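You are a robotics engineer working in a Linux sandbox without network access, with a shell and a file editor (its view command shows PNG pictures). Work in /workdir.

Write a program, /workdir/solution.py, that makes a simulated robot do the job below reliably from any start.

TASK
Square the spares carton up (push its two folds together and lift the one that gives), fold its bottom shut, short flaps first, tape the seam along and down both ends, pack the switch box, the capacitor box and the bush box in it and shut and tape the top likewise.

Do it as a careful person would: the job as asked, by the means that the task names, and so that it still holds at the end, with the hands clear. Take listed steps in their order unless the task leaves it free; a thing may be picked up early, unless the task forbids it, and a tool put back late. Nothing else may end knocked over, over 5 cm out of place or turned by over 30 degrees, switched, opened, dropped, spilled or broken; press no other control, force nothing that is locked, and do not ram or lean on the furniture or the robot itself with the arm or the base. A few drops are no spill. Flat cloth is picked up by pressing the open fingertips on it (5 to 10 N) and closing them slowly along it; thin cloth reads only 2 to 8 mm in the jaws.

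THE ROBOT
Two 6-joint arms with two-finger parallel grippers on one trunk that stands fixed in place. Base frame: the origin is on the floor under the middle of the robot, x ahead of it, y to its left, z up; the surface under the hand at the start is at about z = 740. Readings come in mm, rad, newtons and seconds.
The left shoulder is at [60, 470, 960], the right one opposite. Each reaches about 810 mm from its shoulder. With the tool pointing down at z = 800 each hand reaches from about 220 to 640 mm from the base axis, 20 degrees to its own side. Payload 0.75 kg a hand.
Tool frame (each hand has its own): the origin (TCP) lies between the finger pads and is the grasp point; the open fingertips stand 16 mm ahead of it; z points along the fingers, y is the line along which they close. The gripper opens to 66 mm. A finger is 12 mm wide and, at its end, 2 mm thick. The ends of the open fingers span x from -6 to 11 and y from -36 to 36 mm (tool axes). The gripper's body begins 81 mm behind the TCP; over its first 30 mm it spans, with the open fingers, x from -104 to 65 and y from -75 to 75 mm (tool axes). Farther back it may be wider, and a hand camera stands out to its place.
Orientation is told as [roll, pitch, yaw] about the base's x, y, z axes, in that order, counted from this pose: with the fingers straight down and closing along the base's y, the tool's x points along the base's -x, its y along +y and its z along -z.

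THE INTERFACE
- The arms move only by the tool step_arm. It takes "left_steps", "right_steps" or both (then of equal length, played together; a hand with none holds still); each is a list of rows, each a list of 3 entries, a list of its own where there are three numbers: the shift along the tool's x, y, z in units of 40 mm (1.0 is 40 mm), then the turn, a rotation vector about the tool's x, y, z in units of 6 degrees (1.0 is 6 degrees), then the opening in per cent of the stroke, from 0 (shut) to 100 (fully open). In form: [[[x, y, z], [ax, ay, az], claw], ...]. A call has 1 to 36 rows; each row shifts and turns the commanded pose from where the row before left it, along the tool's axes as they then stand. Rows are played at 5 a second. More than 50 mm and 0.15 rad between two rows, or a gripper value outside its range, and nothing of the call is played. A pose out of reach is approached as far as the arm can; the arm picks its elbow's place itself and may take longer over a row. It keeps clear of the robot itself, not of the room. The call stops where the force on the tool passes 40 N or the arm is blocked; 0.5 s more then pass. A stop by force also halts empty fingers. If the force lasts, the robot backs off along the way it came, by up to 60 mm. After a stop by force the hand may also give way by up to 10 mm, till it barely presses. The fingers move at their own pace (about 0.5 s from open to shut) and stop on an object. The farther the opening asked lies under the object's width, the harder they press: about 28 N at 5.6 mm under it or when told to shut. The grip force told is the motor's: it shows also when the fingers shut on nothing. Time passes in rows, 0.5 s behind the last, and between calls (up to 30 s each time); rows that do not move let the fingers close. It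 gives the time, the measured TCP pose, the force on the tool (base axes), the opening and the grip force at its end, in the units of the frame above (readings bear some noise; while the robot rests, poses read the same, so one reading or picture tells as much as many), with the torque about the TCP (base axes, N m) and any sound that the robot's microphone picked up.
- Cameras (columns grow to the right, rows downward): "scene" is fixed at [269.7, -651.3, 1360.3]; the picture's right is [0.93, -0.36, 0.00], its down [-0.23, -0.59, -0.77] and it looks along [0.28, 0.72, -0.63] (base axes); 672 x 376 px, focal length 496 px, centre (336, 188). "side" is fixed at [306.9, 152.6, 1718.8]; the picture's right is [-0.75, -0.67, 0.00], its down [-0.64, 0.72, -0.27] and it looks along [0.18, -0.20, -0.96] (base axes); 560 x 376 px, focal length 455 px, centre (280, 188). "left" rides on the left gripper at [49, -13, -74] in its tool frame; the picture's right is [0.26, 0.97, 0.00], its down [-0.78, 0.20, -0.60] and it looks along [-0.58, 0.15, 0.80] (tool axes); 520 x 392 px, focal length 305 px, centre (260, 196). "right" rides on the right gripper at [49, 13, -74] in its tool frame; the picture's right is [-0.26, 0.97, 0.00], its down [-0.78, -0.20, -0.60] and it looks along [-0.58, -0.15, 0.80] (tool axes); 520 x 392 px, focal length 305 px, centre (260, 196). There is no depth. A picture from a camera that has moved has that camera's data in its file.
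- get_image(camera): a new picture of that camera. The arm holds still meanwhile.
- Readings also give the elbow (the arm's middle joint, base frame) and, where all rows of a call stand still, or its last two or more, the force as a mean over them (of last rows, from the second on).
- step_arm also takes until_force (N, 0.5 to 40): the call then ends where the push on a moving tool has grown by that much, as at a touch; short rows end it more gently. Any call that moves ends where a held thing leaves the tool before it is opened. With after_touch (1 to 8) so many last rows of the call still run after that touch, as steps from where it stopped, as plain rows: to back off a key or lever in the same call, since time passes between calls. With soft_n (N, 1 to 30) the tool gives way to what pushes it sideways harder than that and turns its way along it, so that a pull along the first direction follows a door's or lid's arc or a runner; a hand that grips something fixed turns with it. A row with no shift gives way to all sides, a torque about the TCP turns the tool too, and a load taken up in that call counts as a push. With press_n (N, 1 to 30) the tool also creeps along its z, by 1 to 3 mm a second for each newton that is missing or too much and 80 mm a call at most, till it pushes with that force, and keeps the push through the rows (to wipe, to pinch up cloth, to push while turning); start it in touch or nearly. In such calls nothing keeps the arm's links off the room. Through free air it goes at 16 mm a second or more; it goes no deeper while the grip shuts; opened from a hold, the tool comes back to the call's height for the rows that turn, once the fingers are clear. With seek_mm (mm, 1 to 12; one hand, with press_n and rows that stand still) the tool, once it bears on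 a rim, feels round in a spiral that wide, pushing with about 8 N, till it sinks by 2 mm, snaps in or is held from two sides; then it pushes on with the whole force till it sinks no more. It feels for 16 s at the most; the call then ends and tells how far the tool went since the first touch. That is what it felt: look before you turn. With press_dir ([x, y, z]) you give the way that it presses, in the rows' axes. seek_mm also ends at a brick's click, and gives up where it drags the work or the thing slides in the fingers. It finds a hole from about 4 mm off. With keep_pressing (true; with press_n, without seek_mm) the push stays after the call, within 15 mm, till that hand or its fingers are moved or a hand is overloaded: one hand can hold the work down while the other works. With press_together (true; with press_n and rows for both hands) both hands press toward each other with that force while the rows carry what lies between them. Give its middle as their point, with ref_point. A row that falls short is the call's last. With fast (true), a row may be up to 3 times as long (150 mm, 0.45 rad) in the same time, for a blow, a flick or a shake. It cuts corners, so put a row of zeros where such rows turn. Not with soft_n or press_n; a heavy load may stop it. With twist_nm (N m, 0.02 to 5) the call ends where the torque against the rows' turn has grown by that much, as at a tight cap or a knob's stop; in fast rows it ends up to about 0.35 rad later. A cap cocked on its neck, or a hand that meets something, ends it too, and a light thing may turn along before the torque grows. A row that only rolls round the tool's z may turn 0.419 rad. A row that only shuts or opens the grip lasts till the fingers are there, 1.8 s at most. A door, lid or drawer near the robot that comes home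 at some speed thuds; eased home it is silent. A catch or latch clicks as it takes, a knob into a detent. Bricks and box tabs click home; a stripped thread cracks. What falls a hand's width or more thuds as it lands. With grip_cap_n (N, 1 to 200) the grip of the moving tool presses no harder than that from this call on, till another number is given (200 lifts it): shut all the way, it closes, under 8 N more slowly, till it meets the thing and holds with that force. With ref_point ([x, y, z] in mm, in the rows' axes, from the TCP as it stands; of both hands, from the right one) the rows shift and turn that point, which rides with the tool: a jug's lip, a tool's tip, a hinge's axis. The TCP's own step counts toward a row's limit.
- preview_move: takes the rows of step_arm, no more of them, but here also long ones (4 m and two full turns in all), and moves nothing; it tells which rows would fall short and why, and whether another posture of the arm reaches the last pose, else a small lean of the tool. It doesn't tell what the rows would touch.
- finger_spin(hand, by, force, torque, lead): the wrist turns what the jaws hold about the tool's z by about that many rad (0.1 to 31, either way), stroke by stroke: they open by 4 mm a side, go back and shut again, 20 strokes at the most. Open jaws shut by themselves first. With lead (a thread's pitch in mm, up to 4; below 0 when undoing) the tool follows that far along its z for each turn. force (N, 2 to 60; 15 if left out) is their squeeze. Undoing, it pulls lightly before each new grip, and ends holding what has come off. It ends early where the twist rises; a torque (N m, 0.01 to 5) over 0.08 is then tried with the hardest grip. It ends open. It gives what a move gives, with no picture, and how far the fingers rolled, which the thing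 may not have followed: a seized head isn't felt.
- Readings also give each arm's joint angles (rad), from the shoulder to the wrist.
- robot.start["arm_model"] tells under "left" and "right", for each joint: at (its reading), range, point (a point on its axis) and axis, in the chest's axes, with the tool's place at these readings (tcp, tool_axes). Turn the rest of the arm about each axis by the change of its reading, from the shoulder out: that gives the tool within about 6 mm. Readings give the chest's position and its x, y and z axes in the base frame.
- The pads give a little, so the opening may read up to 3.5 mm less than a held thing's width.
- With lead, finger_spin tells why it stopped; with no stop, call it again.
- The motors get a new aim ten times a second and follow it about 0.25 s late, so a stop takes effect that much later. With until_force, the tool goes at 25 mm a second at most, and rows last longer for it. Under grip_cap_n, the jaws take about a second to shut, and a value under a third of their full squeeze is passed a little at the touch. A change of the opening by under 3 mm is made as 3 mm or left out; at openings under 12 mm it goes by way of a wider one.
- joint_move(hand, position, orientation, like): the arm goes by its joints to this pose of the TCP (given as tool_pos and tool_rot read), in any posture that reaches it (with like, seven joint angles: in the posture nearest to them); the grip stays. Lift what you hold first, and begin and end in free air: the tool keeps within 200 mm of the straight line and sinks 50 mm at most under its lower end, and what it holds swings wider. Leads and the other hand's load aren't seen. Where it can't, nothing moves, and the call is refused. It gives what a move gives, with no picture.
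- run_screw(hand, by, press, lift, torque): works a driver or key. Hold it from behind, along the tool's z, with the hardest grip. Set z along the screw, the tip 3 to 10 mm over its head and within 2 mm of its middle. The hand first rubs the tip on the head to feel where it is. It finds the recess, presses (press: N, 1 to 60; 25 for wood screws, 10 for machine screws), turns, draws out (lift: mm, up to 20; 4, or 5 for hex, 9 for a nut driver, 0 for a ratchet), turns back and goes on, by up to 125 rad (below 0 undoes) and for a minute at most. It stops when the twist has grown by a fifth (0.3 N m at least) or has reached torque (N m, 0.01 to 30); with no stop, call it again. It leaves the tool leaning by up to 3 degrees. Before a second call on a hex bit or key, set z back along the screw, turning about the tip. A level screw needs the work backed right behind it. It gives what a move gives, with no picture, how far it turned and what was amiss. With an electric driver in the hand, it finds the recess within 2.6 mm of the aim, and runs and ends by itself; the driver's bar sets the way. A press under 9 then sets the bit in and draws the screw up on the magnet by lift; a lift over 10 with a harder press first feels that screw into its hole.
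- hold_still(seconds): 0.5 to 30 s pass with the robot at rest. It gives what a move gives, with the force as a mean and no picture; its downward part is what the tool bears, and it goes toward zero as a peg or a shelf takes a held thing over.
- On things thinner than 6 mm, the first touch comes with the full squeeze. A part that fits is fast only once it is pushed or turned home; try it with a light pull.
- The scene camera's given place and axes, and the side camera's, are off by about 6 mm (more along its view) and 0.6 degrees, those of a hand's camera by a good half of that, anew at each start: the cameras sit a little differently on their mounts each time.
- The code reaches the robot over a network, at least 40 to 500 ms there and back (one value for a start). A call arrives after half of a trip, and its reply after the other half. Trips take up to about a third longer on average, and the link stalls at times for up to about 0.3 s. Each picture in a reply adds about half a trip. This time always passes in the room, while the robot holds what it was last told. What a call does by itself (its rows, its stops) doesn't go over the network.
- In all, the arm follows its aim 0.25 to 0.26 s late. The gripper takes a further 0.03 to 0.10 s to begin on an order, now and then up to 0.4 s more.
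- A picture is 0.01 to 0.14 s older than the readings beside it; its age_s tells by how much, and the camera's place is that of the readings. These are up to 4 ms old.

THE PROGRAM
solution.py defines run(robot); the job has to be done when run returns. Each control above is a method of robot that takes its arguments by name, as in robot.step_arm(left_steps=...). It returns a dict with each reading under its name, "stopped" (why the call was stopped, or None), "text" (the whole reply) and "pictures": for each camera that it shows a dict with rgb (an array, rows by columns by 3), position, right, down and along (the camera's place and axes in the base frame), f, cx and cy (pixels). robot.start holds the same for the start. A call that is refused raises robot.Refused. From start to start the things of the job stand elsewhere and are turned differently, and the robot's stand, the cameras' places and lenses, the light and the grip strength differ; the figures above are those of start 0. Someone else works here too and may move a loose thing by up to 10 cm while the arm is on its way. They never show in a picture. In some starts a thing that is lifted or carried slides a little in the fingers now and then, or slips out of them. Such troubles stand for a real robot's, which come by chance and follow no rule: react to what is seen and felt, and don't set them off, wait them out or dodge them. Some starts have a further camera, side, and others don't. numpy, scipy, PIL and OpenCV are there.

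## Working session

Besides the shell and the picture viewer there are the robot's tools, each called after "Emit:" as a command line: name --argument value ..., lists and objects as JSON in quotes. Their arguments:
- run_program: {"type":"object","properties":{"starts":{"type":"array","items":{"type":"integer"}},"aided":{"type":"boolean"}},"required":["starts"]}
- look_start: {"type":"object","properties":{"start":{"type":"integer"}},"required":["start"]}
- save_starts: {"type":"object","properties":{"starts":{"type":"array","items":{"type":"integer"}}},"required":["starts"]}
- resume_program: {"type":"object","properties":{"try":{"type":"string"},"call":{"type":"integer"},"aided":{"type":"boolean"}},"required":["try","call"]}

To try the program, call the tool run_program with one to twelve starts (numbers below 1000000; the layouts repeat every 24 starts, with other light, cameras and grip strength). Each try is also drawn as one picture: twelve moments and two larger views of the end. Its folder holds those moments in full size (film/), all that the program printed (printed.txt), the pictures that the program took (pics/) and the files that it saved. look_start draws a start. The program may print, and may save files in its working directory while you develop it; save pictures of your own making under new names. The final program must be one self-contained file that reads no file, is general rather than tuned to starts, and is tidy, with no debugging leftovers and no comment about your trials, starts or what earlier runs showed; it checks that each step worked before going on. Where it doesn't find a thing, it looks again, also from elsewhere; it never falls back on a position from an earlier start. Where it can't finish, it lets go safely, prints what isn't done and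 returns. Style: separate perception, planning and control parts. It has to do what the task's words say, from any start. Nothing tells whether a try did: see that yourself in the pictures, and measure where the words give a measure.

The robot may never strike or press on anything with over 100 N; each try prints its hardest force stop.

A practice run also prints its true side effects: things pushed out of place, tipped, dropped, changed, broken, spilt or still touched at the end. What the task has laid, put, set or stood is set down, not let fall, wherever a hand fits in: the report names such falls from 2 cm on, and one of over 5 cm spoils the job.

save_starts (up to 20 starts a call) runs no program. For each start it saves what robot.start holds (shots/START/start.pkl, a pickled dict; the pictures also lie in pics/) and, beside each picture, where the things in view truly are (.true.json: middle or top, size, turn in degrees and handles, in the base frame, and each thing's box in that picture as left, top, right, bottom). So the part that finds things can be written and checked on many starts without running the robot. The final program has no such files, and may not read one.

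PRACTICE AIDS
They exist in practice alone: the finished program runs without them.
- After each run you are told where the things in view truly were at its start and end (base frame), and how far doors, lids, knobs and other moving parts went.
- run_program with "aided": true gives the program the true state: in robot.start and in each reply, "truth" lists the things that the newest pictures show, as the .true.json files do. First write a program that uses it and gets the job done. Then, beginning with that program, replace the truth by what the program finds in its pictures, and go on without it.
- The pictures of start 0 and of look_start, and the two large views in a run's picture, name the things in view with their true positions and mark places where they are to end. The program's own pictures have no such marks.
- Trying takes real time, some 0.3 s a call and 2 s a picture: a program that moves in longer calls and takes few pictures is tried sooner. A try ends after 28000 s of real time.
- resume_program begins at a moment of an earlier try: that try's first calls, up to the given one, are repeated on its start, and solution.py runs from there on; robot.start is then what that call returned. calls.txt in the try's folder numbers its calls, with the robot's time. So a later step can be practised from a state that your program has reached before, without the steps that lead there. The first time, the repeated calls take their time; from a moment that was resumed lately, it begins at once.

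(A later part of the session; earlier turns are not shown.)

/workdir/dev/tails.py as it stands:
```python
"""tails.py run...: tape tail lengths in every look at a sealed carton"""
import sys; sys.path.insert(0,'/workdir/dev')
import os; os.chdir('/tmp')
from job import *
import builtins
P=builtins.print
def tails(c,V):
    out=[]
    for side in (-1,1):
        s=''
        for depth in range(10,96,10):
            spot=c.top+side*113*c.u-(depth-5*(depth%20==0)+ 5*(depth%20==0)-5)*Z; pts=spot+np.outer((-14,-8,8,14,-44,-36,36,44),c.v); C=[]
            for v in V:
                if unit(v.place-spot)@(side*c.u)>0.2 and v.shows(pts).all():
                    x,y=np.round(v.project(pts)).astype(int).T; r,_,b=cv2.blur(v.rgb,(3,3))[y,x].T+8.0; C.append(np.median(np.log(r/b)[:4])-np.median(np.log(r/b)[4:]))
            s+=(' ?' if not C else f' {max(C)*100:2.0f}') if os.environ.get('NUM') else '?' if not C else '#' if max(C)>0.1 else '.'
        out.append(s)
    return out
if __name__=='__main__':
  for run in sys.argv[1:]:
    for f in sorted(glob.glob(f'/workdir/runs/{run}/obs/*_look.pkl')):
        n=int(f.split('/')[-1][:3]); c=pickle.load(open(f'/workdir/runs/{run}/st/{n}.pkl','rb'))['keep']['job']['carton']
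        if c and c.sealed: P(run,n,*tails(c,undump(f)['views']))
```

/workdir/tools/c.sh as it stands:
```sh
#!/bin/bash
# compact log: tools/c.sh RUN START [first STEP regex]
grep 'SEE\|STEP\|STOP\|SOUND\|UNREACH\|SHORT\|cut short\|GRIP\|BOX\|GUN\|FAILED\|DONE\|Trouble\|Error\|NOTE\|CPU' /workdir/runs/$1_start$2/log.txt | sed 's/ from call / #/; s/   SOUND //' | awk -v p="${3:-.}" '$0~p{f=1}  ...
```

Emit:
run_program --starts '[0,2,3,5,8,22,31,35]' --aided true

```text
start 0: the program ran to its end; ended at 931 s after 452 calls; force stops 0; side effects: none; picture: runs/078_start0/film.png
truly, at the start (base frame, mm): spares carton middle [401.0, -5.0, 742.0], turned -101.0 degrees; switch box middle [582.0, 282.0, 762.0], turned -78.0 degrees; spares carton inside top [359.0, 3.0, 818.0], turned -101.0 degrees; capacitor box middle [415.0, 256.0, 761.0], turned -85.0 degrees; bush box middle [498.0, 269.0, 759.0], turned -81.0 degrees; spares carton back wall middle [371.0, -152.0, 751.0], turned to 178.0 degrees (shut 90.0, open 0.0); spares carton back bottom flap middle [286.0, -135.0, 751.0], turned to 0.0 degrees (shut 90.0, open 0.0); spares carton right wall middle [364.0, -187.0, 744.0], turned to 2.0 degrees (shut 90.0, open 0.0); spares carton right bottom flap middle [283.0, -170.0, 744.0], turned to -0.0 degrees (shut 90.0, open 0.0); spares carton front bottom flap middle [316.0, 12.0, 742.0], turned to 0.0 degrees (shut 90.0, open 0.0); spares carton left wall middle [408.0, 29.0, 748.0], turned to 2.0 degrees (shut 90.0, open 0.0); spares carton left bottom flap middle [327.0, 46.0, 748.0], turned to 0.0 degrees (shut 90.0, open 0.0); spares carton back top flap middle [456.0, -169.0, 751.0], turned to 0.0 degrees (shut 90.0,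 open 0.0); spares carton right top flap middle [445.0, -203.0, 744.0], turned to -0.0 degrees (shut 90.0, open 0.0); spares tray middle [498.0, 269.0, 746.0], turned -81.0 degrees; spares carton front top flap middle [485.0, -22.0, 742.0], turned to 0.0 degrees (shut 90.0, open 0.0)
truly, at the end (base frame, mm): spares carton middle [436.0, -48.0, 790.0], turned -34.0 degrees; spares carton right top flap middle [454.0, -153.0, 834.0], turned to 90.0 degrees (shut 90.0, open 0.0); spares carton right wall middle [486.0, -174.0, 790.0], turned to 89.9 degrees (shut 90.0, open 0.0); spares carton back top flap middle [371.0, -143.0, 838.0], turned to 90.1 degrees (shut 90.0, open 0.0); spares carton left top flap middle [332.0, -70.0, 834.0], turned to 90.0 degrees (shut 90.0, open 0.0); spares carton left wall middle [301.0, -49.0, 790.0], turned to 89.9 degrees (shut 90.0, open 0.0); spares carton front top flap middle [415.0, -79.0, 838.0], turned to 90.3 degrees (shut 90.0, open 0.0); red tape gun middle [458.0, -372.0, 769.0], turned 1.0 degrees; spares carton back wall middle [350.0, -175.0, 790.0], turned to 90.1 degrees (shut 90.0, open 0.0); leaflet middle [819.0, -18.0, 873.0], turned -92.0 degrees
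truly, parts that move: spares carton back wall turns from 90 (shut) to 0 (open) degrees: 178 at the start, 45 to 178 on the way, 90.1 at the end; spares carton back bottom flap turns from 90 (shut) to 0 (open) degrees: 0 at the start, 0 to 90.3 on the way, 90 at the end; spares carton right wall turns from 90 (shut) to 0 (open) degrees: 2 at the start, 2 to 135 on the way, 89.9 at the end; spares carton right bottom flap turns from 90 (shut) to 0 (open) degrees: -0 at the start, -0.6 to 134 on the way, 89.7 at the end; spares carton front bottom flap turns from 90 (shut) to 0 (open) degrees: 0 at the start, 0 to 90.3 on the way, 90 at the end; spares carton left wall turns from 90 (shut) to 0 (open) degrees: 2 at the start, 2 to 135 on the way, 89.9 at the end; spares carton left bottom flap turns from 90 (shut) to 0 (open) degrees: 0 at the start, -0.6 to 134.4 on the way, 89.7 at the end; spares carton back top flap turns from 90 (shut) to 0 (open) degrees: 0 at the start, -96.3 to 90.3 on the way, 90.1 at the end

start 2: the program ran to its end; ended at 991 s after 472 calls; force stops 0; side effects: none; picture: runs/078_start2/film.png
truly, at the start (base frame, mm): spares carton middle [448.0, 25.0, 742.0], turned -98.0 degrees; switch box middle [522.0, 293.0, 762.0], turned -72.0 degrees; spares carton inside top [407.0, 31.0, 818.0], turned -98.0 degrees; capacitor box middle [357.0, 250.0, 761.0], turned -79.0 degrees; bush box middle [439.0, 272.0, 759.0], turned -75.0 degrees; spares carton back bottom flap middle [341.0, -111.0, 751.0], turned to 0.0 degrees (shut 90.0, open 0.0); spares carton right bottom flap middle [340.0, -146.0, 744.0], turned to -0.0 degrees (shut 90.0, open 0.0); spares carton back wall middle [427.0, -123.0, 751.0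], turned to 178.0 degrees (shut 90.0, open 0.0); spares carton front bottom flap middle [363.0, 38.0, 742.0], turned to 0.0 degrees (shut 90.0, open 0.0); spares carton right wall middle [422.0, -158.0, 744.0], turned to 2.0 degrees (shut 90.0, open 0.0); spares carton left bottom flap middle [372.0, 72.0, 748.0], turned to 0.0 degrees (shut 90.0, open 0.0); spares carton left wall middle [454.0, 60.0, 748.0], turned to 2.0 degrees (shut 90.0, open 0.0); spares carton back top flap middle [512.0, -136.0, 751.0], turned to 0.0 degrees (shut 90.0, open 0.0); spares carton right top flap middle [503.0, -170.0, 744.0], turned to -0.0 degrees (shut 90.0, open 0.0); spares carton front top flap middle [534.0, 12.0, 742.0], turned to 0.0 degrees (shut 90.0, open 0.0); spares carton left top flap middle [535.0, 48.0, 748.0], turned to 0.0 degrees (shut 90.0, open 0.0)
truly, at the end (base frame, mm): spares carton middle [429.0, -50.0, 790.0], turned -35.0 degrees; switch box middle [366.0, -133.0, 761.0], turned -124.0 degrees; spares carton inside top [386.0, -113.0, 748.0], turned -35.0 degrees; bush box middle [418.0, -170.0, 762.0], turned -124.0 degrees; spares carton back top flap middle [359.0, -152.0, 862.0], turned to 51.1 degrees (shut 90.0, open 0.0); spares carton left top flap middle [325.0, -71.0, 836.0], turned to 87.0 degrees (shut 90.0, open 0.0); spares carton back wall middle [342.0, -176.0, 790.0], turned to 90.1 degrees (shut 90.0, open 0.0); spares carton left wall middle [293.0, -50.0, 790.0], turned to 89.9 degrees (shut 90.0, open 0.0); spares carton front top flap middle [413.0, -74.0, 863.0], turned to 49.8 degrees (shut 90.0, open 0.0); spares carton right top flap middle [446.0, -155.0, 836.0], turned to 87.0 degrees (shut 90.0, open 0.0); spares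 carton back bottom flap middle [364.0, -145.0, 742.0], turned to 90.0 degrees (shut 90.0, open 0.0); spares carton right wall middle [477.0, -177.0, 790.0], turned to 89.9 degrees (shut 90.0, open 0.0); spares carton front bottom flap middle [407.0, -81.0, 742.0], turned to 90.0 degrees (shut 90.0, open 0.0); red tape gun middle [381.0, -377.0, 769.0], turned 8.0 degrees; spares carton right bottom flap middle [446.0, -155.0, 745.0], turned to 89.7 degrees (shut 90.0, open 0.0); spares tray middle [439.0, 272.0, 746.0], turned -75.0 degrees
truly, parts that move: spares carton back bottom flap turns from 90 (shut) to 0 (open) degrees: 0 at the start, 0 to 90.3 on the way, 90 at the end; spares carton right bottom flap turns from 90 (shut) to 0 (open) degrees: -0 at the start, -1.1 to 133.7 on the way, 89.7 at the end; spares carton back wall turns from 90 (shut) to 0 (open) degrees: 178 at the start, 45 to 178 on the way, 90.1 at the end; spares carton front bottom flap turns from 90 (shut) to 0 (open) degrees: 0 at the start, 0 to 90.3 on the way, 90 at the end; spares carton right wall turns from 90 (shut) to 0 (open) degrees: 2 at the start, 2 to 135 on the way, 89.9 at the end; spares carton left bottom flap turns from 90 (shut) to 0 (open) degrees: 0 at the start, -1.5 to 134.3 on the way, 89.7 at the end; spares carton left wall turns from 90 (shut) to 0 (open) degrees: 2 at the start, 2 to 135 on the way, 89.9 at the end; spares carton back top flap turns from 90 (shut) to 0 (open) degrees: 0 at the start, -90 to 90.3 on the way, 51.1 at the end

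start 3: the program ran to its end; ended at 1086 s after 466 calls; force stops 0; side effects: none; picture: runs/078_start3/film.png
truly, at the start (base frame, mm): spares carton middle [493.0, 34.0, 742.0], turned -85.0 degrees; switch box middle [574.0, 256.0, 762.0], turned -94.0 degrees; spares carton inside top [451.0, 30.0, 818.0], turned -85.0 degrees; capacitor box middle [405.0, 278.0, 761.0], turned -101.0 degrees; bush box middle [490.0, 267.0, 759.0], turned -98.0 degrees; spares carton back bottom flap middle [421.0, -123.0, 751.0], turned to 0.0 degrees (shut 90.0, open 0.0); spares carton front bottom flap middle [407.0, 26.0, 742.0], turned to 0.0 degrees (shut 90.0, open 0.0); spares carton left bottom flap middle [408.0, 62.0, 748.0], turned to 0.0 degrees (shut 90.0, open 0.0); spares carton back wall middle [507.0, -115.0, 751.0], turned to 178.0 degrees (shut 90.0, open 0.0); spares carton left wall middle [490.0, 69.0, 748.0], turned to 2.0 degrees (shut 90.0, open 0.0); spares carton back top flap middle [593.0, -108.0, 751.0], turned to 0.0 degrees (shut 90.0, open 0.0); spares tray middle [490.0, 267.0, 746.0], turned -98.0 degrees; spares carton front top flap middle [579.0, 42.0, 742.0], turned to 0.0 degrees (shut 90.0, open 0.0); spares carton left top flap middle [572.0, 76.0, 748.0], turned to 0.0 degrees (shut 90.0, open 0.0); red tape gun middle [452.0, -335.0, 769.0], turned 6.0 degrees
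truly, at the end (base frame, mm): spares carton middle [432.0, -43.0, 790.0], turned -35.0 degrees; red tape gun middle [441.0, -335.0, 769.0], turned 6.0 degrees; spares carton left top flap middle [328.0, -64.0, 834.0], turned to 90.0 degrees (shut 90.0, open 0.0); spares carton left wall middle [297.0, -42.0, 790.0], turned to 89.9 degrees (shut 90.0, open 0.0); spares carton right top flap middle [450.0, -148.0, 834.0], turned to 90.0 degrees (shut 90.0, open 0.0); spares carton right wall middle [481.0, -169.0, 790.0], turned to 89.9 degrees (shut 90.0, open 0.0); spares carton back top flap middle [367.0, -138.0, 838.0], turned to 90.0 degrees (shut 90.0, open 0.0); spares carton back wall middle [345.0, -169.0, 790.0], turned to 90.1 degrees (shut 90.0, open 0.0); spares carton front top flap middle [411.0, -74.0, 838.0], turned to 90.3 degrees (shut 90.0, open 0.0)
truly, parts that move: spares carton back bottom flap turns from 90 (shut) to 0 (open) degrees: 0 at the start, 0 to 90.3 on the way, 90 at the end; spares carton front bottom flap turns from 90 (shut) to 0 (open) degrees: 0 at the start, 0 to 90.3 on the way, 90 at the end; spares carton left bottom flap turns from 90 (shut) to 0 (open) degrees: 0 at the start, -0.5 to 134.1 on the way, 89.7 at the end; spares carton back wall turns from 90 (shut) to 0 (open) degrees: 178 at the start, 45 to 178 on the way, 90.1 at the end; spares carton left wall turns from 90 (shut) to 0 (open) degrees: 2 at the start, 2 to 135 on the way, 89.9 at the end; spares carton back top flap turns from 90 (shut) to 0 (open) degrees: 0 at the start, -93.6 to 90.3 on the way, 90 at the end; spares carton front top flap turns from 90 (shut) to 0 (open) degrees: 0 at the start, -91.7 to 90.3 on the way, 90.3 at the end; spares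 carton left top flap turns from 90 (shut) to 0 (open) degrees: 0 at the start, -95.9 to 133.2 on the way, 90 at the end

start 5: the program ran to its end; ended at 1014 s after 473 calls; force stops 0; side effects: none; picture: runs/078_start5/film.png
truly, at the start (base frame, mm): spares carton middle [414.0, 57.0, 742.0], turned -71.0 degrees; switch box middle [523.0, 272.0, 762.0], turned -97.0 degrees; spares carton inside top [374.0, 43.0, 818.0], turned -71.0 degrees; capacitor box middle [356.0, 304.0, 761.0], turned -104.0 degrees; bush box middle [439.0, 288.0, 759.0], turned -101.0 degrees; spares tray middle [439.0, 288.0, 746.0], turned -101.0 degrees; spares carton back bottom flap middle [382.0, -113.0, 751.0], turned to 0.0 degrees (shut 90.0, open 0.0); spares carton front bottom flap middle [333.0, 28.0, 742.0], turned to 0.0 degrees (shut 90.0, open 0.0); spares carton left bottom flap middle [325.0, 63.0, 748.0], turned to 0.0 degrees (shut 90.0, open 0.0); spares carton left top flap middle [480.0, 117.0, 748.0], turned to 0.0 degrees (shut 90.0, open 0.0); spares carton left wall middle [403.0, 90.0, 748.0], turned to 2.0 degrees (shut 90.0, open 0.0); spares carton back wall middle [464.0, -85.0, 751.0], turned to 178.0 degrees (shut 90.0, open 0.0); spares carton front top flap middle [496.0, 85.0, 742.0], turned to 0.0 degrees (shut 90.0, open 0.0); spares carton back top flap middle [545.0, -56.0, 751.0], turned to 0.0 degrees (shut 90.0, open 0.0); red tape gun middle [462.0, -311.0, 769.0], turned -11.0 degrees
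truly, at the end (base frame, mm): spares carton middle [433.0, -45.0, 790.0], turned -34.0 degrees; red tape gun middle [449.0, -304.0, 769.0], turned -10.0 degrees; spares carton left top flap middle [329.0, -67.0, 834.0], turned to 90.0 degrees (shut 90.0, open 0.0); spares carton left wall middle [297.0, -46.0, 790.0], turned to 89.9 degrees (shut 90.0, open 0.0); spares carton right top flap middle [451.0, -150.0, 834.0], turned to 90.0 degrees (shut 90.0, open 0.0); spares carton right wall middle [482.0, -172.0, 790.0], turned to 89.9 degrees (shut 90.0, open 0.0); spares carton back top flap middle [368.0, -141.0, 838.0], turned to 90.1 degrees (shut 90.0, open 0.0); spares carton back wall middle [346.0, -172.0, 790.0], turned to 90.1 degrees (shut 90.0, open 0.0); spares carton front top flap middle [411.0, -77.0, 838.0], turned to 90.3 degrees (shut 90.0, open 0.0)
truly, parts that move: spares carton back bottom flap turns from 90 (shut) to 0 (open) degrees: 0 at the start, 0 to 90.3 on the way, 90 at the end; spares carton front bottom flap turns from 90 (shut) to 0 (open) degrees: 0 at the start, 0 to 90.3 on the way, 90 at the end; spares carton left bottom flap turns from 90 (shut) to 0 (open) degrees: 0 at the start, -0.9 to 134.4 on the way, 89.7 at the end; spares carton left top flap turns from 90 (shut) to 0 (open) degrees: 0 at the start, -96.6 to 133.3 on the way, 90 at the end; spares carton left wall turns from 90 (shut) to 0 (open) degrees: 2 at the start, 2 to 135 on the way, 89.9 at the end; spares carton back wall turns from 90 (shut) to 0 (open) degrees: 178 at the start, 45 to 178 on the way, 90.1 at the end; spares carton front top flap turns from 90 (shut) to 0 (open) degrees: 0 at the start, -92.4 to 90.3 on the way, 90.3 at the end; spares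 carton back top flap turns from 90 (shut) to 0 (open) degrees: 0 at the start, -97.7 to 90.3 on the way, 90.1 at the end

start 8: the program ran to its end; ended at 958 s after 422 calls; force stops 0; side effects: none; picture: runs/078_start8/film.png
truly, at the start (base frame, mm): switch box middle [563.0, 254.0, 762.0], turned -100.0 degrees; spares carton inside top [429.0, 25.0, 818.0], turned -127.0 degrees; capacitor box middle [398.0, 294.0, 761.0], turned -107.0 degrees; bush box middle [481.0, 274.0, 759.0], turned -104.0 degrees; spares tray middle [481.0, 274.0, 746.0], turned -104.0 degrees; spares carton back bottom flap middle [303.0, -68.0, 751.0], turned to 0.0 degrees (shut 90.0, open 0.0); spares carton right bottom flap middle [285.0, -98.0, 744.0], turned to -0.0 degrees (shut 90.0, open 0.0); spares carton back wall middle [372.0, -120.0, 751.0], turned to 178.0 degrees (shut 90.0, open 0.0); spares carton right wall middle [351.0, -148.0, 744.0], turned to 2.0 degrees (shut 90.0, open 0.0); spares carton front bottom flap middle [394.0, 52.0, 742.0], turned to 0.0 degrees (shut 90.0, open 0.0); spares carton left bottom flap middle [418.0, 77.0, 748.0], turned to 0.0 degrees (shut 90.0, open 0.0); spares carton back top flap middle [441.0, -172.0, 751.0], turned to 0.0 degrees (shut 90.0, open 0.0); spares carton left wall middle [484.0, 27.0, 748.0], turned to 2.0 degrees (shut 90.0, open 0.0); spares carton right top flap middle [416.0, -198.0, 744.0], turned to -0.0 degrees (shut 90.0, open 0.0); spares carton front top flap middle [532.0, -53.0, 742.0], turned to 0.0 degrees (shut 90.0, open 0.0); spares carton left top flap middle [550.0, -23.0, 748.0], turned to 0.0 degrees (shut 90.0, open 0.0)
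truly, at the end (base frame, mm): spares carton middle [437.0, -46.0, 790.0], turned -35.0 degrees; spares carton right top flap middle [454.0, -151.0, 834.0], turned to 90.0 degrees (shut 90.0, open 0.0); spares carton right wall middle [485.0, -173.0, 790.0], turned to 90.0 degrees (shut 90.0, open 0.0); spares carton back top flap middle [371.0, -141.0, 838.0], turned to 90.1 degrees (shut 90.0, open 0.0); spares carton left top flap middle [333.0, -67.0, 834.0], turned to 90.0 degrees (shut 90.0, open 0.0); spares carton left wall middle [301.0, -45.0, 790.0], turned to 90.0 degrees (shut 90.0, open 0.0); spares carton front top flap middle [415.0, -77.0, 838.0], turned to 90.3 degrees (shut 90.0, open 0.0); red tape gun middle [417.0, -383.0, 769.0], turned 0.0 degrees; spares carton back wall middle [349.0, -172.0, 790.0], turned to 90.0 degrees (shut 90.0, open 0.0)
truly, parts that move: spares carton back bottom flap turns from 90 (shut) to 0 (open) degrees: 0 at the start, 0 to 90.3 on the way, 90 at the end; spares carton right bottom flap turns from 90 (shut) to 0 (open) degrees: -0 at the start, -0.6 to 133.8 on the way, 89.7 at the end; spares carton back wall turns from 90 (shut) to 0 (open) degrees: 178 at the start, 45 to 178 on the way, 90 at the end; spares carton right wall turns from 90 (shut) to 0 (open) degrees: 2 at the start, 2 to 135 on the way, 90 at the end; spares carton front bottom flap turns from 90 (shut) to 0 (open) degrees: 0 at the start, 0 to 90.3 on the way, 90 at the end; spares carton left bottom flap turns from 90 (shut) to 0 (open) degrees: 0 at the start, 0 to 134.3 on the way, 89.7 at the end; spares carton back top flap turns from 90 (shut) to 0 (open) degrees: 0 at the start, -94.9 to 90.3 on the way, 90.1 at the end; spares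 carton left wall turns from 90 (shut) to 0 (open) degrees: 2 at the start, 2 to 135 on the way, 90 at the end

start 22: the program ran to its end; ended at 1031 s after 457 calls; force stops 0; side effects: none; picture: runs/078_start22/film.png
truly, at the start (base frame, mm): spares carton middle [452.0, 30.0, 742.0], turned -90.0 degrees; switch box middle [537.0, 285.0, 762.0], turned -87.0 degrees; spares carton inside top [410.0, 30.0, 818.0], turned -90.0 degrees; capacitor box middle [367.0, 285.0, 761.0], turned -93.0 degrees; bush box middle [452.0, 285.0, 759.0], turned -90.0 degrees; spares tray middle [452.0, 285.0, 746.0], turned -90.0 degrees; spares carton back bottom flap middle [366.0, -120.0, 751.0], turned to 0.0 degrees (shut 90.0, open 0.0); spares carton front bottom flap middle [366.0, 30.0, 742.0], turned to 0.0 degrees (shut 90.0, open 0.0); spares carton left bottom flap middle [370.0, 65.0, 748.0], turned to 0.0 degrees (shut 90.0, open 0.0); spares carton back wall middle [452.0, -120.0, 751.0], turned to 178.0 degrees (shut 90.0, open 0.0); spares carton left wall middle [452.0, 65.0, 748.0], turned to 2.0 degrees (shut 90.0, open 0.0); spares carton back top flap middle [539.0, -120.0, 751.0], turned to 0.0 degrees (shut 90.0, open 0.0); spares carton front top flap middle [539.0, 30.0, 742.0], turned to 0.0 degrees (shut 90.0, open 0.0); spares carton left top flap middle [535.0, 65.0, 748.0], turned to 0.0 degrees (shut 90.0, open 0.0); leaflet middle [742.0, -45.0, 873.0], turned -90.0 degrees; red tape gun middle [472.0, -375.0, 769.0], turned 0.0 degrees
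truly, at the end (base frame, mm): spares carton middle [433.0, -41.0, 790.0], turned -34.0 degrees; red tape gun middle [465.0, -372.0, 771.0], turned 1.0 degrees; spares carton left top flap middle [329.0, -64.0, 834.0], turned to 90.0 degrees (shut 90.0, open 0.0); spares carton left wall middle [298.0, -42.0, 790.0], turned to 90.0 degrees (shut 90.0, open 0.0); spares carton right top flap middle [452.0, -146.0, 834.0], turned to 90.0 degrees (shut 90.0, open 0.0); spares carton right wall middle [483.0, -167.0, 790.0], turned to 90.0 degrees (shut 90.0, open 0.0); spares carton back top flap middle [369.0, -137.0, 838.0], turned to 90.1 degrees (shut 90.0, open 0.0); spares carton back wall middle [347.0, -168.0, 790.0], turned to 90.0 degrees (shut 90.0, open 0.0); spares carton front top flap middle [412.0, -73.0, 838.0], turned to 90.3 degrees (shut 90.0, open 0.0); blue work shorts middle [810.0, -487.0, 744.0], its own corners (two of the hem, then the upper outer ends) [[575.0, -309.0, 742.0], [569.0, -320.0, 748.0], [1049.0, -428.0, 751.0], [1051.0, -426.0, 744.0]], the middle of its top edge [1052.0, -625.0, 742.0], 52% lying open; leaflet middle [742.0, -45.0, 873.0], turned -90.0 degrees
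truly, parts that move: spares carton back bottom flap turns from 90 (shut) to 0 (open) degrees: 0 at the start, 0 to 90.3 on the way, 90 at the end; spares carton front bottom flap turns from 90 (shut) to 0 (open) degrees: 0 at the start, 0 to 90.3 on the way, 90 at the end; spares carton left bottom flap turns from 90 (shut) to 0 (open) degrees: 0 at the start, -1.1 to 134.6 on the way, 89.7 at the end; spares carton back wall turns from 90 (shut) to 0 (open) degrees: 178 at the start, 45 to 178 on the way, 90 at the end; spares carton left wall turns from 90 (shut) to 0 (open) degrees: 2 at the start, 2 to 135 on the way, 90 at the end; spares carton back top flap turns from 90 (shut) to 0 (open) degrees: 0 at the start, -99.7 to 90.3 on the way, 90.1 at the end; spares carton front top flap turns from 90 (shut) to 0 (open) degrees: 0 at the start, -92.5 to 90.3 on the way, 90.3 at the end; spares carton left top flap turns from 90 (shut) to 0 (open) degrees: 0 at the start, -97.4 to 133.4 on the way, 90 at the end

start 31: the program ran to its end; ended at 834 s after 422 calls; force stops 0; side effects: none; picture: runs/078_start31/film.png
truly, at the start (base frame, mm): spares carton middle [437.0, 4.0, 742.0], turned -108.0 degrees; switch box middle [544.0, 264.0, 762.0], turned -98.0 degrees; spares carton inside top [396.0, 16.0, 818.0], turned -108.0 degrees; capacitor box middle [377.0, 298.0, 761.0], turned -105.0 degrees; bush box middle [460.0, 281.0, 759.0], turned -102.0 degrees; spares carton back bottom flap middle [308.0, -113.0, 751.0], turned to 0.0 degrees (shut 90.0, open 0.0); spares carton front bottom flap middle [354.0, 30.0, 742.0], turned to 0.0 degrees (shut 90.0, open 0.0); spares carton back wall middle [391.0, -139.0, 751.0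], turned to 178.0 degrees (shut 90.0, open 0.0); spares carton left bottom flap middle [369.0, 62.0, 748.0], turned to 0.0 degrees (shut 90.0, open 0.0); spares carton left wall middle [447.0, 37.0, 748.0], turned to 2.0 degrees (shut 90.0, open 0.0); spares carton back top flap middle [473.0, -166.0, 751.0], turned to 0.0 degrees (shut 90.0, open 0.0); spares carton front top flap middle [519.0, -23.0, 742.0], turned to 0.0 degrees (shut 90.0, open 0.0); spares carton left top flap middle [526.0, 12.0, 748.0], turned to 0.0 degrees (shut 90.0, open 0.0); spares tray middle [460.0, 281.0, 746.0], turned -102.0 degrees; red tape gun middle [445.0, -343.0, 769.0], turned 3.0 degrees
truly, at the end (base frame, mm): spares carton middle [438.0, -46.0, 790.0], turned -34.0 degrees; red tape gun middle [436.0, -340.0, 769.0], turned 4.0 degrees; spares carton left top flap middle [334.0, -68.0, 834.0], turned to 90.0 degrees (shut 90.0, open 0.0); spares carton left wall middle [303.0, -46.0, 790.0], turned to 90.0 degrees (shut 90.0, open 0.0); spares carton right top flap middle [456.0, -151.0, 834.0], turned to 90.0 degrees (shut 90.0, open 0.0); spares carton right wall middle [487.0, -172.0, 790.0], turned to 90.0 degrees (shut 90.0, open 0.0); spares carton back top flap middle [373.0, -141.0, 838.0], turned to 90.2 degrees (shut 90.0, open 0.0); spares carton back wall middle [352.0, -173.0, 790.0], turned to 90.0 degrees (shut 90.0, open 0.0); spares carton front top flap middle [417.0, -77.0, 838.0], turned to 90.3 degrees (shut 90.0, open 0.0)
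truly, parts that move: spares carton back bottom flap turns from 90 (shut) to 0 (open) degrees: 0 at the start, 0 to 90.3 on the way, 90 at the end; spares carton front bottom flap turns from 90 (shut) to 0 (open) degrees: 0 at the start, 0 to 90.3 on the way, 90 at the end; spares carton back wall turns from 90 (shut) to 0 (open) degrees: 178 at the start, 45 to 178 on the way, 90 at the end; spares carton left bottom flap turns from 90 (shut) to 0 (open) degrees: 0 at the start, -0.6 to 134.2 on the way, 89.7 at the end; spares carton left wall turns from 90 (shut) to 0 (open) degrees: 2 at the start, 2 to 135 on the way, 90 at the end; spares carton back top flap turns from 90 (shut) to 0 (open) degrees: 0 at the start, -99 to 90.3 on the way, 90.2 at the end; spares carton front top flap turns from 90 (shut) to 0 (open) degrees: 0 at the start, -95.9 to 90.3 on the way, 90.3 at the end; spares carton left top flap turns from 90 (shut) to 0 (open) degrees: 0 at the start, -97.2 to 133.3 on the way, 90 at the end

start 35: the program ran to its end; ended at 923 s after 423 calls; force stops 0; side effects: none; picture: runs/078_start35/film.png
truly, at the start (base frame, mm): spares carton middle [437.0, -16.0, 742.0], turned -78.0 degrees; switch box middle [514.0, 233.0, 762.0], turned -84.0 degrees; spares carton inside top [395.0, -24.0, 818.0], turned -78.0 degrees; capacitor box middle [344.0, 226.0, 761.0], turned -91.0 degrees; bush box middle [429.0, 230.0, 759.0], turned -88.0 degrees; spares tray middle [429.0, 230.0, 746.0], turned -88.0 degrees; spares carton front bottom flap middle [352.0, -33.0, 742.0], turned to 0.0 degrees (shut 90.0, open 0.0); spares carton left bottom flap middle [349.0, 2.0, 748.0], turned to 0.0 degrees (shut 90.0,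 open 0.0); spares carton back bottom flap middle [383.0, -180.0, 751.0], turned to 0.0 degrees (shut 90.0, open 0.0); spares carton left wall middle [429.0, 19.0, 748.0], turned to 2.0 degrees (shut 90.0, open 0.0); spares carton back wall middle [467.0, -163.0, 751.0], turned to 178.0 degrees (shut 90.0, open 0.0); spares carton left top flap middle [510.0, 35.0, 748.0], turned to 0.0 degrees (shut 90.0, open 0.0); spares carton front top flap middle [521.0, 2.0, 742.0], turned to 0.0 degrees (shut 90.0, open 0.0); spares carton back top flap middle [552.0, -145.0, 751.0], turned to 0.0 degrees (shut 90.0, open 0.0); red tape gun middle [459.0, -328.0, 769.0], turned -12.0 degrees
truly, at the end (base frame, mm): spares carton middle [435.0, -46.0, 790.0], turned -35.0 degrees; red tape gun middle [446.0, -324.0, 769.0], turned -11.0 degrees; spares carton left top flap middle [331.0, -67.0, 834.0], turned to 90.0 degrees (shut 90.0, open 0.0); spares carton left wall middle [299.0, -45.0, 790.0], turned to 90.0 degrees (shut 90.0, open 0.0); spares carton right top flap middle [451.0, -151.0, 834.0], turned to 90.0 degrees (shut 90.0, open 0.0); spares carton right wall middle [482.0, -173.0, 790.0], turned to 90.0 degrees (shut 90.0, open 0.0); spares carton back top flap middle [369.0, -141.0, 838.0], turned to 90.1 degrees (shut 90.0, open 0.0); spares carton back wall middle [347.0, -172.0, 790.0], turned to 90.0 degrees (shut 90.0, open 0.0); spares carton front top flap middle [413.0, -77.0, 838.0], turned to 90.3 degrees (shut 90.0, open 0.0); spares tray middle [429.0, 230.0, 746.0], turned -88.0 degrees
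truly, parts that move: spares carton front bottom flap turns from 90 (shut) to 0 (open) degrees: 0 at the start, 0 to 90.3 on the way, 90 at the end; spares carton left bottom flap turns from 90 (shut) to 0 (open) degrees: 0 at the start, -0.5 to 134.1 on the way, 89.7 at the end; spares carton back bottom flap turns from 90 (shut) to 0 (open) degrees: 0 at the start, 0 to 90.3 on the way, 90 at the end; spares carton left wall turns from 90 (shut) to 0 (open) degrees: 2 at the start, 2 to 135 on the way, 90 at the end; spares carton back wall turns from 90 (shut) to 0 (open) degrees: 178 at the start, 45 to 178 on the way, 90 at the end; spares carton left top flap turns from 90 (shut) to 0 (open) degrees: 0 at the start, -97.2 to 133.4 on the way, 90 at the end; spares carton front top flap turns from 90 (shut) to 0 (open) degrees: 0 at the start, -94.6 to 90.3 on the way, 90.3 at the end; spares carton back top flap turns from 90 (shut) to 0 (open) degrees: 0 at the start, -97.1 to 90.3 on the way, 90.1 at the end
```

```bash
cd /workdir; for s in 0 2 3 5 8 22 31 35; do echo "== $s"; W=130 tools/c.sh 078 $s | grep 'STOP\|UNREACH\|SHORT\|cut short\|FAILED\|DONE\|Trouble\|Error\|thud' ; grep STEP runs/078_start$s/log.txt | awk '{printf "%s-%s:%s ",$2,$4,$(NF-1)} END{print ""}'; done; cd dev; python3 tails.py 078_start{0,2,3,5,8,22,31,35}
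```

```text
== 0
   STOPPED stopped in row 3 (right hand): the held thing left the tool; the commanded pose is now the measured one
   SHORT right hand out of reach, approached as far as the arm can: row 9 (row 9: the arm can't take that pose from this posture; 
  cut short: the tape gun was moved
DONE t931
draw-flat:31 open-carton:46 square-carton:64 stand-carton:81 fold-short:98 fold-long:113 turn-carton:134 free-tape:148 tape-seam:165 turn-carton:215 lay-carton:229 stand-carton:246 spread-long:263 spread-short:277 pack-switch:291 pack-capacitor:308 pack-bush:325 fold-short:342 fold-long:357 turn-carton:377 tape-seam:391 tape-seam:402 
== 2
   STOPPED stopped in row 4 (right hand): the held thing left the tool; the commanded pose is now the measured one
  cut short: stopped in row 4 (right hand): the held thing left the tool; the commanded pose is now the measured one
  cut short: the tape gun was moved
   STOPPED stopped in row 5 (right hand): the held thing left the tool; the commanded pose is now the measured one
  cut short: stopped in row 5 (right hand): the held thing left the tool; the commanded pose is now the measured one
  cut short: the tape gun was moved
   SHORT right hand out of reach, approached as far as the arm can: row 25 (row 25: the arm would meet the robot's body; short by 
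   SHORT right hand out of reach, approached as far as the arm can: row 11 (row 11: the arm would meet the robot's body; short by 
   SHORT right hand out of reach, approached as far as the arm can: row 17 (row 17: the arm would meet the robot's body; short by 
   SHORT right hand out of reach, approached as far as the arm can: row 29 (row 29: the arm would meet the robot's body; short by 
  cut short: an arm does not get to its place
      2    SHORT right hand out of reach, approached as far as the arm can: row 1 (row 1: the arm would meet the robot's body; short by 9.
   SHORT right hand out of reach, approached as far as the arm can: row 1 (row 1: the arm would meet the robot's body; short by 10
   SHORT right hand out of reach, approached as far as the arm can: row 25 (row 25: the arm would meet the robot's body; short by 
   SHORT right hand out of reach, approached as far as the arm can: row 11 (row 11: the arm would meet the robot's body; short by 
   SHORT right hand out of reach, approached as far as the arm can: row 17 (row 17: the arm would meet the robot's body; short by 
   SHORT right hand out of reach, approached as far as the arm can: row 29 (row 29: the arm would meet the robot's body; short by 
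  cut short: an arm does not get to its place
   SHORT right hand out of reach, approached as far as the arm can: row 1 (row 1: the arm would meet the robot's body; short by 11
   SHORT right hand out of reach, approached as far as the arm can: row 1 (row 1: the arm would meet the robot's body; short by 10
   SHORT right hand out of reach, approached as far as the arm can: row 1 (row 1: the arm would meet the robot's body; short by 9.
   SHORT right hand out of reach, approached as far as the arm can: row 25 (row 25: the arm would meet the robot's body; short by 
   SHORT right hand out of reach, approached as far as the arm can: row 11 (row 11: the arm would meet the robot's body; short by 
   SHORT right hand out of reach, approached as far as the arm can: row 17 (row 17: the arm would meet the robot's body; short by 
   SHORT right hand out of reach, approached as far as the arm can: row 29 (row 29: the arm would meet the robot's body; short by 
  cut short: an arm does not get to its place
   SHORT right hand out of reach, approached as far as the arm can: row 1 (row 1: the arm would meet the robot's body; short by 12
   SHORT right hand out of reach, approached as far as the arm can: row 1 (row 1: the arm would meet the robot's body; short by 10
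   SHORT right hand out of reach, approached as far as the arm can: row 1 (row 1: the arm would meet the robot's body; short by 11
FAILED Traceback (most recent call last):
    work_through(S,W); print('DONE',f"t{b.r['t']:.0f}")
    raise Trouble(f"could not {name}")
dbg.Trouble: could not tape the seam
draw-flat:31 open-carton:46 square-carton:64 stand-carton:81 fold-short:98 fold-long:113 turn-carton:135 tape-seam:149 tape-seam:165 tape-seam:176 turn-carton:226 lay-carton:240 stand-carton:256 spread-long:273 spread-short:287 pack-switch:301 pack-capacitor:318 pack-bush:335 fold-short:352 fold-long:367 turn-carton:386 tape-seam:400 tape-seam:416 tape-seam:427 tape-seam:442 tape-seam:457 tape-seam:472 
== 3
  cut short: the tape gun was moved
  cut short: the tape gun was moved
   UNREACH 185 right [369 -363 971] [0 0 0] 1.2 room -0.01 [ 0.2 -0.4  2.5  0.5  0.3  2.6]
   SHORT right hand out of reach, approached as far as the arm can: row 10 (row 10: the arm can't take that pose from this posture
DONE t1084
draw-flat:31 open-carton:46 square-carton:66 stand-carton:83 fold-short:100 fold-long:115 turn-carton:136 free-tape:150 tape-seam:167 tape-seam:178 tape-seam:191 turn-carton:241 lay-carton:255 stand-carton:272 spread-long:289 spread-short:303 pack-switch:317 pack-capacitor:334 pack-bush:351 fold-short:368 fold-long:383 turn-carton:402 tape-seam:416 
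== 5
DONE t1013
draw-flat:31 open-carton:46 square-carton:64 stand-carton:81 fold-short:98 fold-long:113 turn-carton:134 tape-seam:148 tape-seam:198 turn-carton:248 lay-carton:262 stand-carton:278 spread-long:295 spread-short:309 pack-switch:323 pack-capacitor:340 pack-bush:357 fold-short:374 fold-long:389 turn-carton:409 tape-seam:423 
== 8
   UNREACH 32 left [489 39 826] [-23 22 13] 6.1 room 0.1 [ 0.8  1.1  0.5  0.1  1.7 -1.5]
   UNREACH 33 left [489 39 796] [-7 7 10] 1.3 room 0.03 [ 0.8  1.2  0.4  0.1  1.6 -1.5]
   UNREACH 38 left [489 39 788] [-4 4 18] 0.0 room 0.03 [ 0.8  1.2  0.4  0.1  1.5 -1.5]
   UNREACH 39 left [489 39 768] [3 -3 38] 2.8 room 0.03 [ 0.8  1.2  0.4  0.1  1.5 -1.5]
   UNREACH 40 left [400 94 768] [0 0 0] 0.1 room 0.03 [ 0.8  0.8  1.4  0.1  0.9 -0.8]
   SHORT right hand out of reach, approached as far as the arm can: row 9 (row 9: the arm can't take that pose from this posture; 
DONE t956
draw-flat:31 open-carton:46 square-carton:64 stand-carton:81 fold-short:98 fold-long:113 turn-carton:133 tape-seam:147 turn-carton:197 lay-carton:211 stand-carton:228 spread-long:245 spread-short:259 pack-switch:273 pack-capacitor:290 pack-bush:307 fold-short:324 fold-long:339 turn-carton:358 tape-seam:372 
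== 22
DONE t1029
draw-flat:31 open-carton:46 square-carton:64 stand-carton:81 fold-short:98 fold-long:113 turn-carton:134 free-tape:148 free-tape:166 tape-seam:183 turn-carton:233 lay-carton:247 stand-carton:263 spread-long:280 spread-short:294 pack-switch:308 pack-capacitor:325 pack-bush:342 fold-short:359 fold-long:374 turn-carton:393 tape-seam:407 
== 31
DONE t834
draw-flat:31 open-carton:46 square-carton:64 stand-carton:81 fold-short:98 fold-long:113 turn-carton:134 tape-seam:148 turn-carton:198 lay-carton:212 stand-carton:228 spread-long:245 spread-short:259 pack-switch:273 pack-capacitor:290 pack-bush:307 fold-short:324 fold-long:339 turn-carton:358 tape-seam:372 
== 35
DONE t922
draw-flat:31 open-carton:46 square-carton:64 stand-carton:81 fold-short:98 fold-long:113 turn-carton:134 tape-seam:148 turn-carton:198 lay-carton:212 stand-carton:228 spread-long:245 spread-short:259 pack-switch:273 pack-capacitor:290 pack-bush:307 fold-short:324 fold-long:339 turn-carton:359 tape-seam:373 
078_start0 215 ######... ######...
078_start0 229 ######... ######...
078_start0 452 ######### #########
078_start2 226 ######... ######...
078_start2 240 ######... ######...
078_start3 241 ######... ####.....
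078_start3 255 ######... #####....
078_start3 466 ######### #########
078_start5 198 #######.. ######...
078_start5 248 #######.. ######...
078_start5 262 ######... #######..
078_start5 473 ######### #########
078_start8 197 ######... ########.
078_start8 211 ######... ######...
078_start8 422 ######### #########
078_start22 233 #######.. ######...
078_start22 247 ######... #######..
078_start22 457 ######### #########
078_start31 198 ######... ######...
078_start31 212 ######... ######...
078_start31 422 ######### #########
078_start35 198 ######... ######...
078_start35 212 ######... #######..
078_start35 423 ######### #########
```

```bash
cd /workdir; awk '/STEP tape the seam from call 149/{f=1} /STEP turn the carton to face/{f=0} f' runs/078_start2/log.txt | cut -c1-64 | head -42; echo ...;  awk '/STEP tape the seam from call 400/{f=1} f' runs/078_start2/log.txt | cut -c1-64 | head -30
```

```text
STEP tape the seam from call 149 t307
tape the seam
#150 315s |r [399 -358 803] e[0 0 -3] F[-2 -2 1] || [387 -107 86
GUN [583 -402] -3.5 0.34 snag -24 err [0 0]
#154 320s |r [400 -359 758] e[1 -2 -3] F[-2 -1 1] || [387 -107 8
#155 324s |r [400 -359 757] e[1 -2 -4] F[-2 -1 0] o22 || [387 -1
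#156 326s |r [373 -355 803] e[0 1 -3] F[3 2 -7] o22 || [387 -107
#157 327s |r [373 -355 803] e[0 1 -3] F[1 2 -6] o22 || [387 -107
   STOPPED stopped in row 4 (right hand): the held thing left th
#158 329s |r [373 -355 849] e[5 1 -7] F[0 1 -2] || [387 -107 864
  cut short: stopped in row 4 (right hand): the held thing left 
#159 331s |l [227 111 1070] e[1 0 0] F[0 -2 2] |r [373 -354 849]
#160 334s |r [358 -351 965] e[-3 2 -2] F[0 0 -2] || [387 -107 86
#161 337s |l [227 113 1069] e[0 3 -2] F[0 2 -1] |r [440 -281 108
SEE [387 -107] yaw 54.3 up sh 89.1 [87 87 54 50]   L0.27 err [0 
STEP tape the seam from call 165 t337
tape the seam
#166 346s |r [398 -355 806] e[-1 3 0] F[-1 0 2] || [387 -107 864
GUN [553 -411] 0.1 0.32 snag -24 err [1 1]
  cut short: the tape gun was moved
#170 349s |l [227 113 1068] e[0 0 -1] F[0 -2 1] |r [396 -356 805
#171 353s |r [384 -354 971] e[-1 2 0] F[0 -1 -2] || [387 -107 86
#172 358s |l [227 112 1068] e[0 1 -2] F[-1 3 -2] |r [223 -192 10
SEE [387 -107] yaw 54.4 up sh 89.2 [87 87 54 50]   L0.29 err [0 
STEP tape the seam from call 176 t358
tape the seam
#177 367s |r [364 -378 809] e[-2 0 3] F[-3 0 2] || [387 -107 864
GUN [553 -411] 0.2 0.36 snag -24 err [1 1]
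#181 371s |r [363 -377 762] e[-2 1 1] F[-1 -1 2] || [387 -107 86
#182 375s |r [364 -378 761] e[-1 0 0] F[-2 -2 4] o22 || [387 -10
#183 377s |r [353 -377 807] e[-2 1 1] F[2 1 -7] o22 || [387 -107
#184 378s |r [352 -377 807] e[-3 1 1] F[1 1 -6] o22 || [387 -107
#185 380s |r [350 -377 855] e[-2 2 -1] F[2 1 -7] o22 || [387 -10
#186 382s |l [324 -61 1009] e[2 0 -1] F[-2 5 -1] || [387 -107 86
#191 387s |l [322 -63 929] e[-1 -2 2] F[-2 2 19] || [386 -108 86
#192 395s |r [564 -224 1118] e[-1 0 0] F[-6 -2 -6] o22 || [386 -
#193 396s |r [549 -211 1040] e[1 2 -3] F[5 2 -2] o22 || [386 -10
GRIP [1 -1 -21] [0 6 0] 0.28
#198 400s |r [520 -197 1044] e[-1 0 0] F[2 -6 -7] o23 || [386 -1
   SOUND heard: rip, rip
#199 403s |r [522 -196 1082] e[1 0 1] F[2 -5 -7] o23 || [385 -10
   SOUND heard: rip
...
STEP tape the seam from call 400 t827
tape the seam
#401 836s |r [346 -377 808] e[-1 1 2] F[1 1 1] || [389 -109 790]
GUN [543 -407] 0.1 0.32 snag -24 err [2 1]
#405 841s |r [354 -373 762] e[-2 1 1] F[-3 -1 1] || [389 -109 79
#406 845s |r [355 -373 762] e[-1 1 1] F[-2 -2 1] o22 || [389 -10
#407 847s |r [353 -373 808] e[-2 1 2] F[2 1 -8] o22 || [389 -109
#408 848s |r [353 -373 809] e[-2 1 3] F[1 1 -7] o22 || [389 -109
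   STOPPED stopped in row 5 (right hand): the held thing left th
#409 850s |r [357 -370 864] e[2 4 8] F[2 1 -2] || [389 -109 790]
  cut short: stopped in row 5 (right hand): the held thing left 
#410 851s |l [227 109 995] e[0 -1 -1] F[-2 2 0] |r [357 -367 864
#411 854s |l [225 112 1074] e[2 -3 -4] F[0 -1 -1] |r [343 -363 9
#412 859s |l [229 107 992] e[1 -2 -5] F[0 -1 1] |r [222 -192 101
SEE [388 -108] yaw 55.7 up sh 90.0 [87 87 53 51] closed  L0.29 e
STEP tape the seam from call 416 t859
tape the seam
#417 869s |r [353 -372 808] e[-3 2 2] F[-1 0 1] || [389 -109 790
GUN [532 -401] 8.3 0.35 snag -24 err [2 2]
  cut short: the tape gun was moved
#421 873s |l [228 106 983] e[-1 -1 -7] F[-2 2 -1] |r [350 -369 8
#422 877s |l [226 110 1064] e[1 -3 -3] F[0 0 -2] |r [337 -367 97
#423 882s |l [229 108 992] e[1 -2 -5] F[0 0 2] |r [224 -192 1016
SEE [388 -108] yaw 55.7 up sh 90.0 [87 87 52 51] closed  L0.28 e
STEP tape the seam from call 427 t882
tape the seam
   SHORT right hand out of reach, approached as far as the arm c
#428 892s |r [345 -390 820] e[2 5 12] F[0 1 1] || [389 -109 790]
   SHORT right hand out of reach, approached as far as the arm c
#429 895s |r [344 -398 806] e[1 -3 -1] F[1 0 2] || [389 -109 790
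```

```bash
cd /workdir; W=110 tools/c.sh 078 3 'free the tape' | head -24; echo; W=110 tools/c.sh 078 5 'tape the seam' | head -24;  W=110 tools/c.sh 078 0 'call 391\|#391' | head
```

```text
STEP free the tape gun from the cloth #150 t336
GUN [595 -372] 5.8 0.29 snag -7 err [-3 0]
GUN [562 -353] 8.8 0.35 snag -39 err [-2 0]
SEE [386 -108] yaw 55.6 up sh 89.6 [87 87 54 52]   L0.27 err [0 0 -1 0] [0 0 2 0]
STEP tape the seam #167 t381
GUN [567 -330] 20.3 0.28 snag -39 err [4 23]
  cut short: the tape gun was moved
SEE [386 -108] yaw 55.7 up sh 89.5 [87 87 54 52]   L0.27 err [0 0 0 0] [0 0 2 0]
STEP tape the seam #178 t404
GUN [561 -353] 8.9 0.31 snag -39 err [-2 0]
  cut short: the tape gun was moved
   UNREACH 185 right [369 -363 971] [0 0 0] 1.2 room -0.01 [ 0.2 -0.4  2.5  0.5  0.3  2.6]
SEE [386 -108] yaw 55.6 up sh 89.6 [87 87 54 52]   L0.27 err [0 0 0 0] [0 0 2 0]
STEP tape the seam #191 t434
GUN [560 -353] 8.6 0.28 snag -39 err [-3 0]
GRIP [4 -1 3] [1 0 0] 0.28
      3 heard: rip
heard: rip, rip
heard: rip, rip, rip
      3 heard: rip
heard: snap
SEE [384 -109] yaw 55.6 up sh 89.6 [90 90 90 90]  TAPED L0.23 err [-1 0 0 0] [0 0 0 0]
STEP turn the carton to face the robot #241 t559
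SEE [412 -25] yaw 0.9 up sh 89.6 [90 90 90 90]  TAPED L0.21 err [0 0 0 0] [0 0 0 0]

STEP tape the seam #148 t313
GUN [587 -386] -11.2 0.2 snag -10 err [-3 1]
GRIP [3 2 -3] [-1 2 1] 0.26
heard: rip, rip
      2 heard: rip
heard: snap, rip, rip, rip
      3 heard: rip
heard: snap
SEE [386 -109] yaw 55.4 up sh 90.1 [90 90 90 90]   L0.25 err [-2 0 -1 0] [0 0 0 0]
STEP tape the seam #198 t429
GUN [574 -377] -10.9 0.17 snag -10 err [-3 1]
GRIP [4 0 -1] [0 1 0] 0.27
heard: rip, rip
heard: rip
heard: rip, rip, rip
heard: rip, rip
      3 heard: rip
heard: snap
SEE [386 -109] yaw 56.3 up sh 90.1 [90 90 90 90]  TAPED L0.26 err [-2 0 -1 0] [0 0 0 0]
STEP turn the carton to face the robot #248 t544
SEE [414 -27] yaw 1.3 up sh 90.1 [90 90 90 90]  TAPED L0.22 err [-1 1 -1 0] [0 0 0 0]
STEP lay the carton over #262 t570
SEE [454 -24] yaw 1.1 lying sh 90.0 [0 0 0 0] closed  L0.20 err [-2 1 0 0] [0 0 0 0]
STEP stand the carton up #278 t602
STEP tape the seam #391 t798
GUN [601 -417] 0.4 0.31 snag -25 err [4 3]
  cut short: the tape gun was moved
SEE [387 -108] yaw 55.9 up sh 90.0 [87 87 52 49] closed  L0.27 err [1 1 0 0] [0 0 3 0]
STEP tape the seam #402 t820
GUN [601 -416] 0.6 0.34 snag -25 err [4 3]
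GRIP [5 -1 1] [-1 1 0] 0.31
heard: rip
heard: rip, snap, rip
      2 heard: ripawk: warning: escape sequence `\|' treated as plain `|'
```

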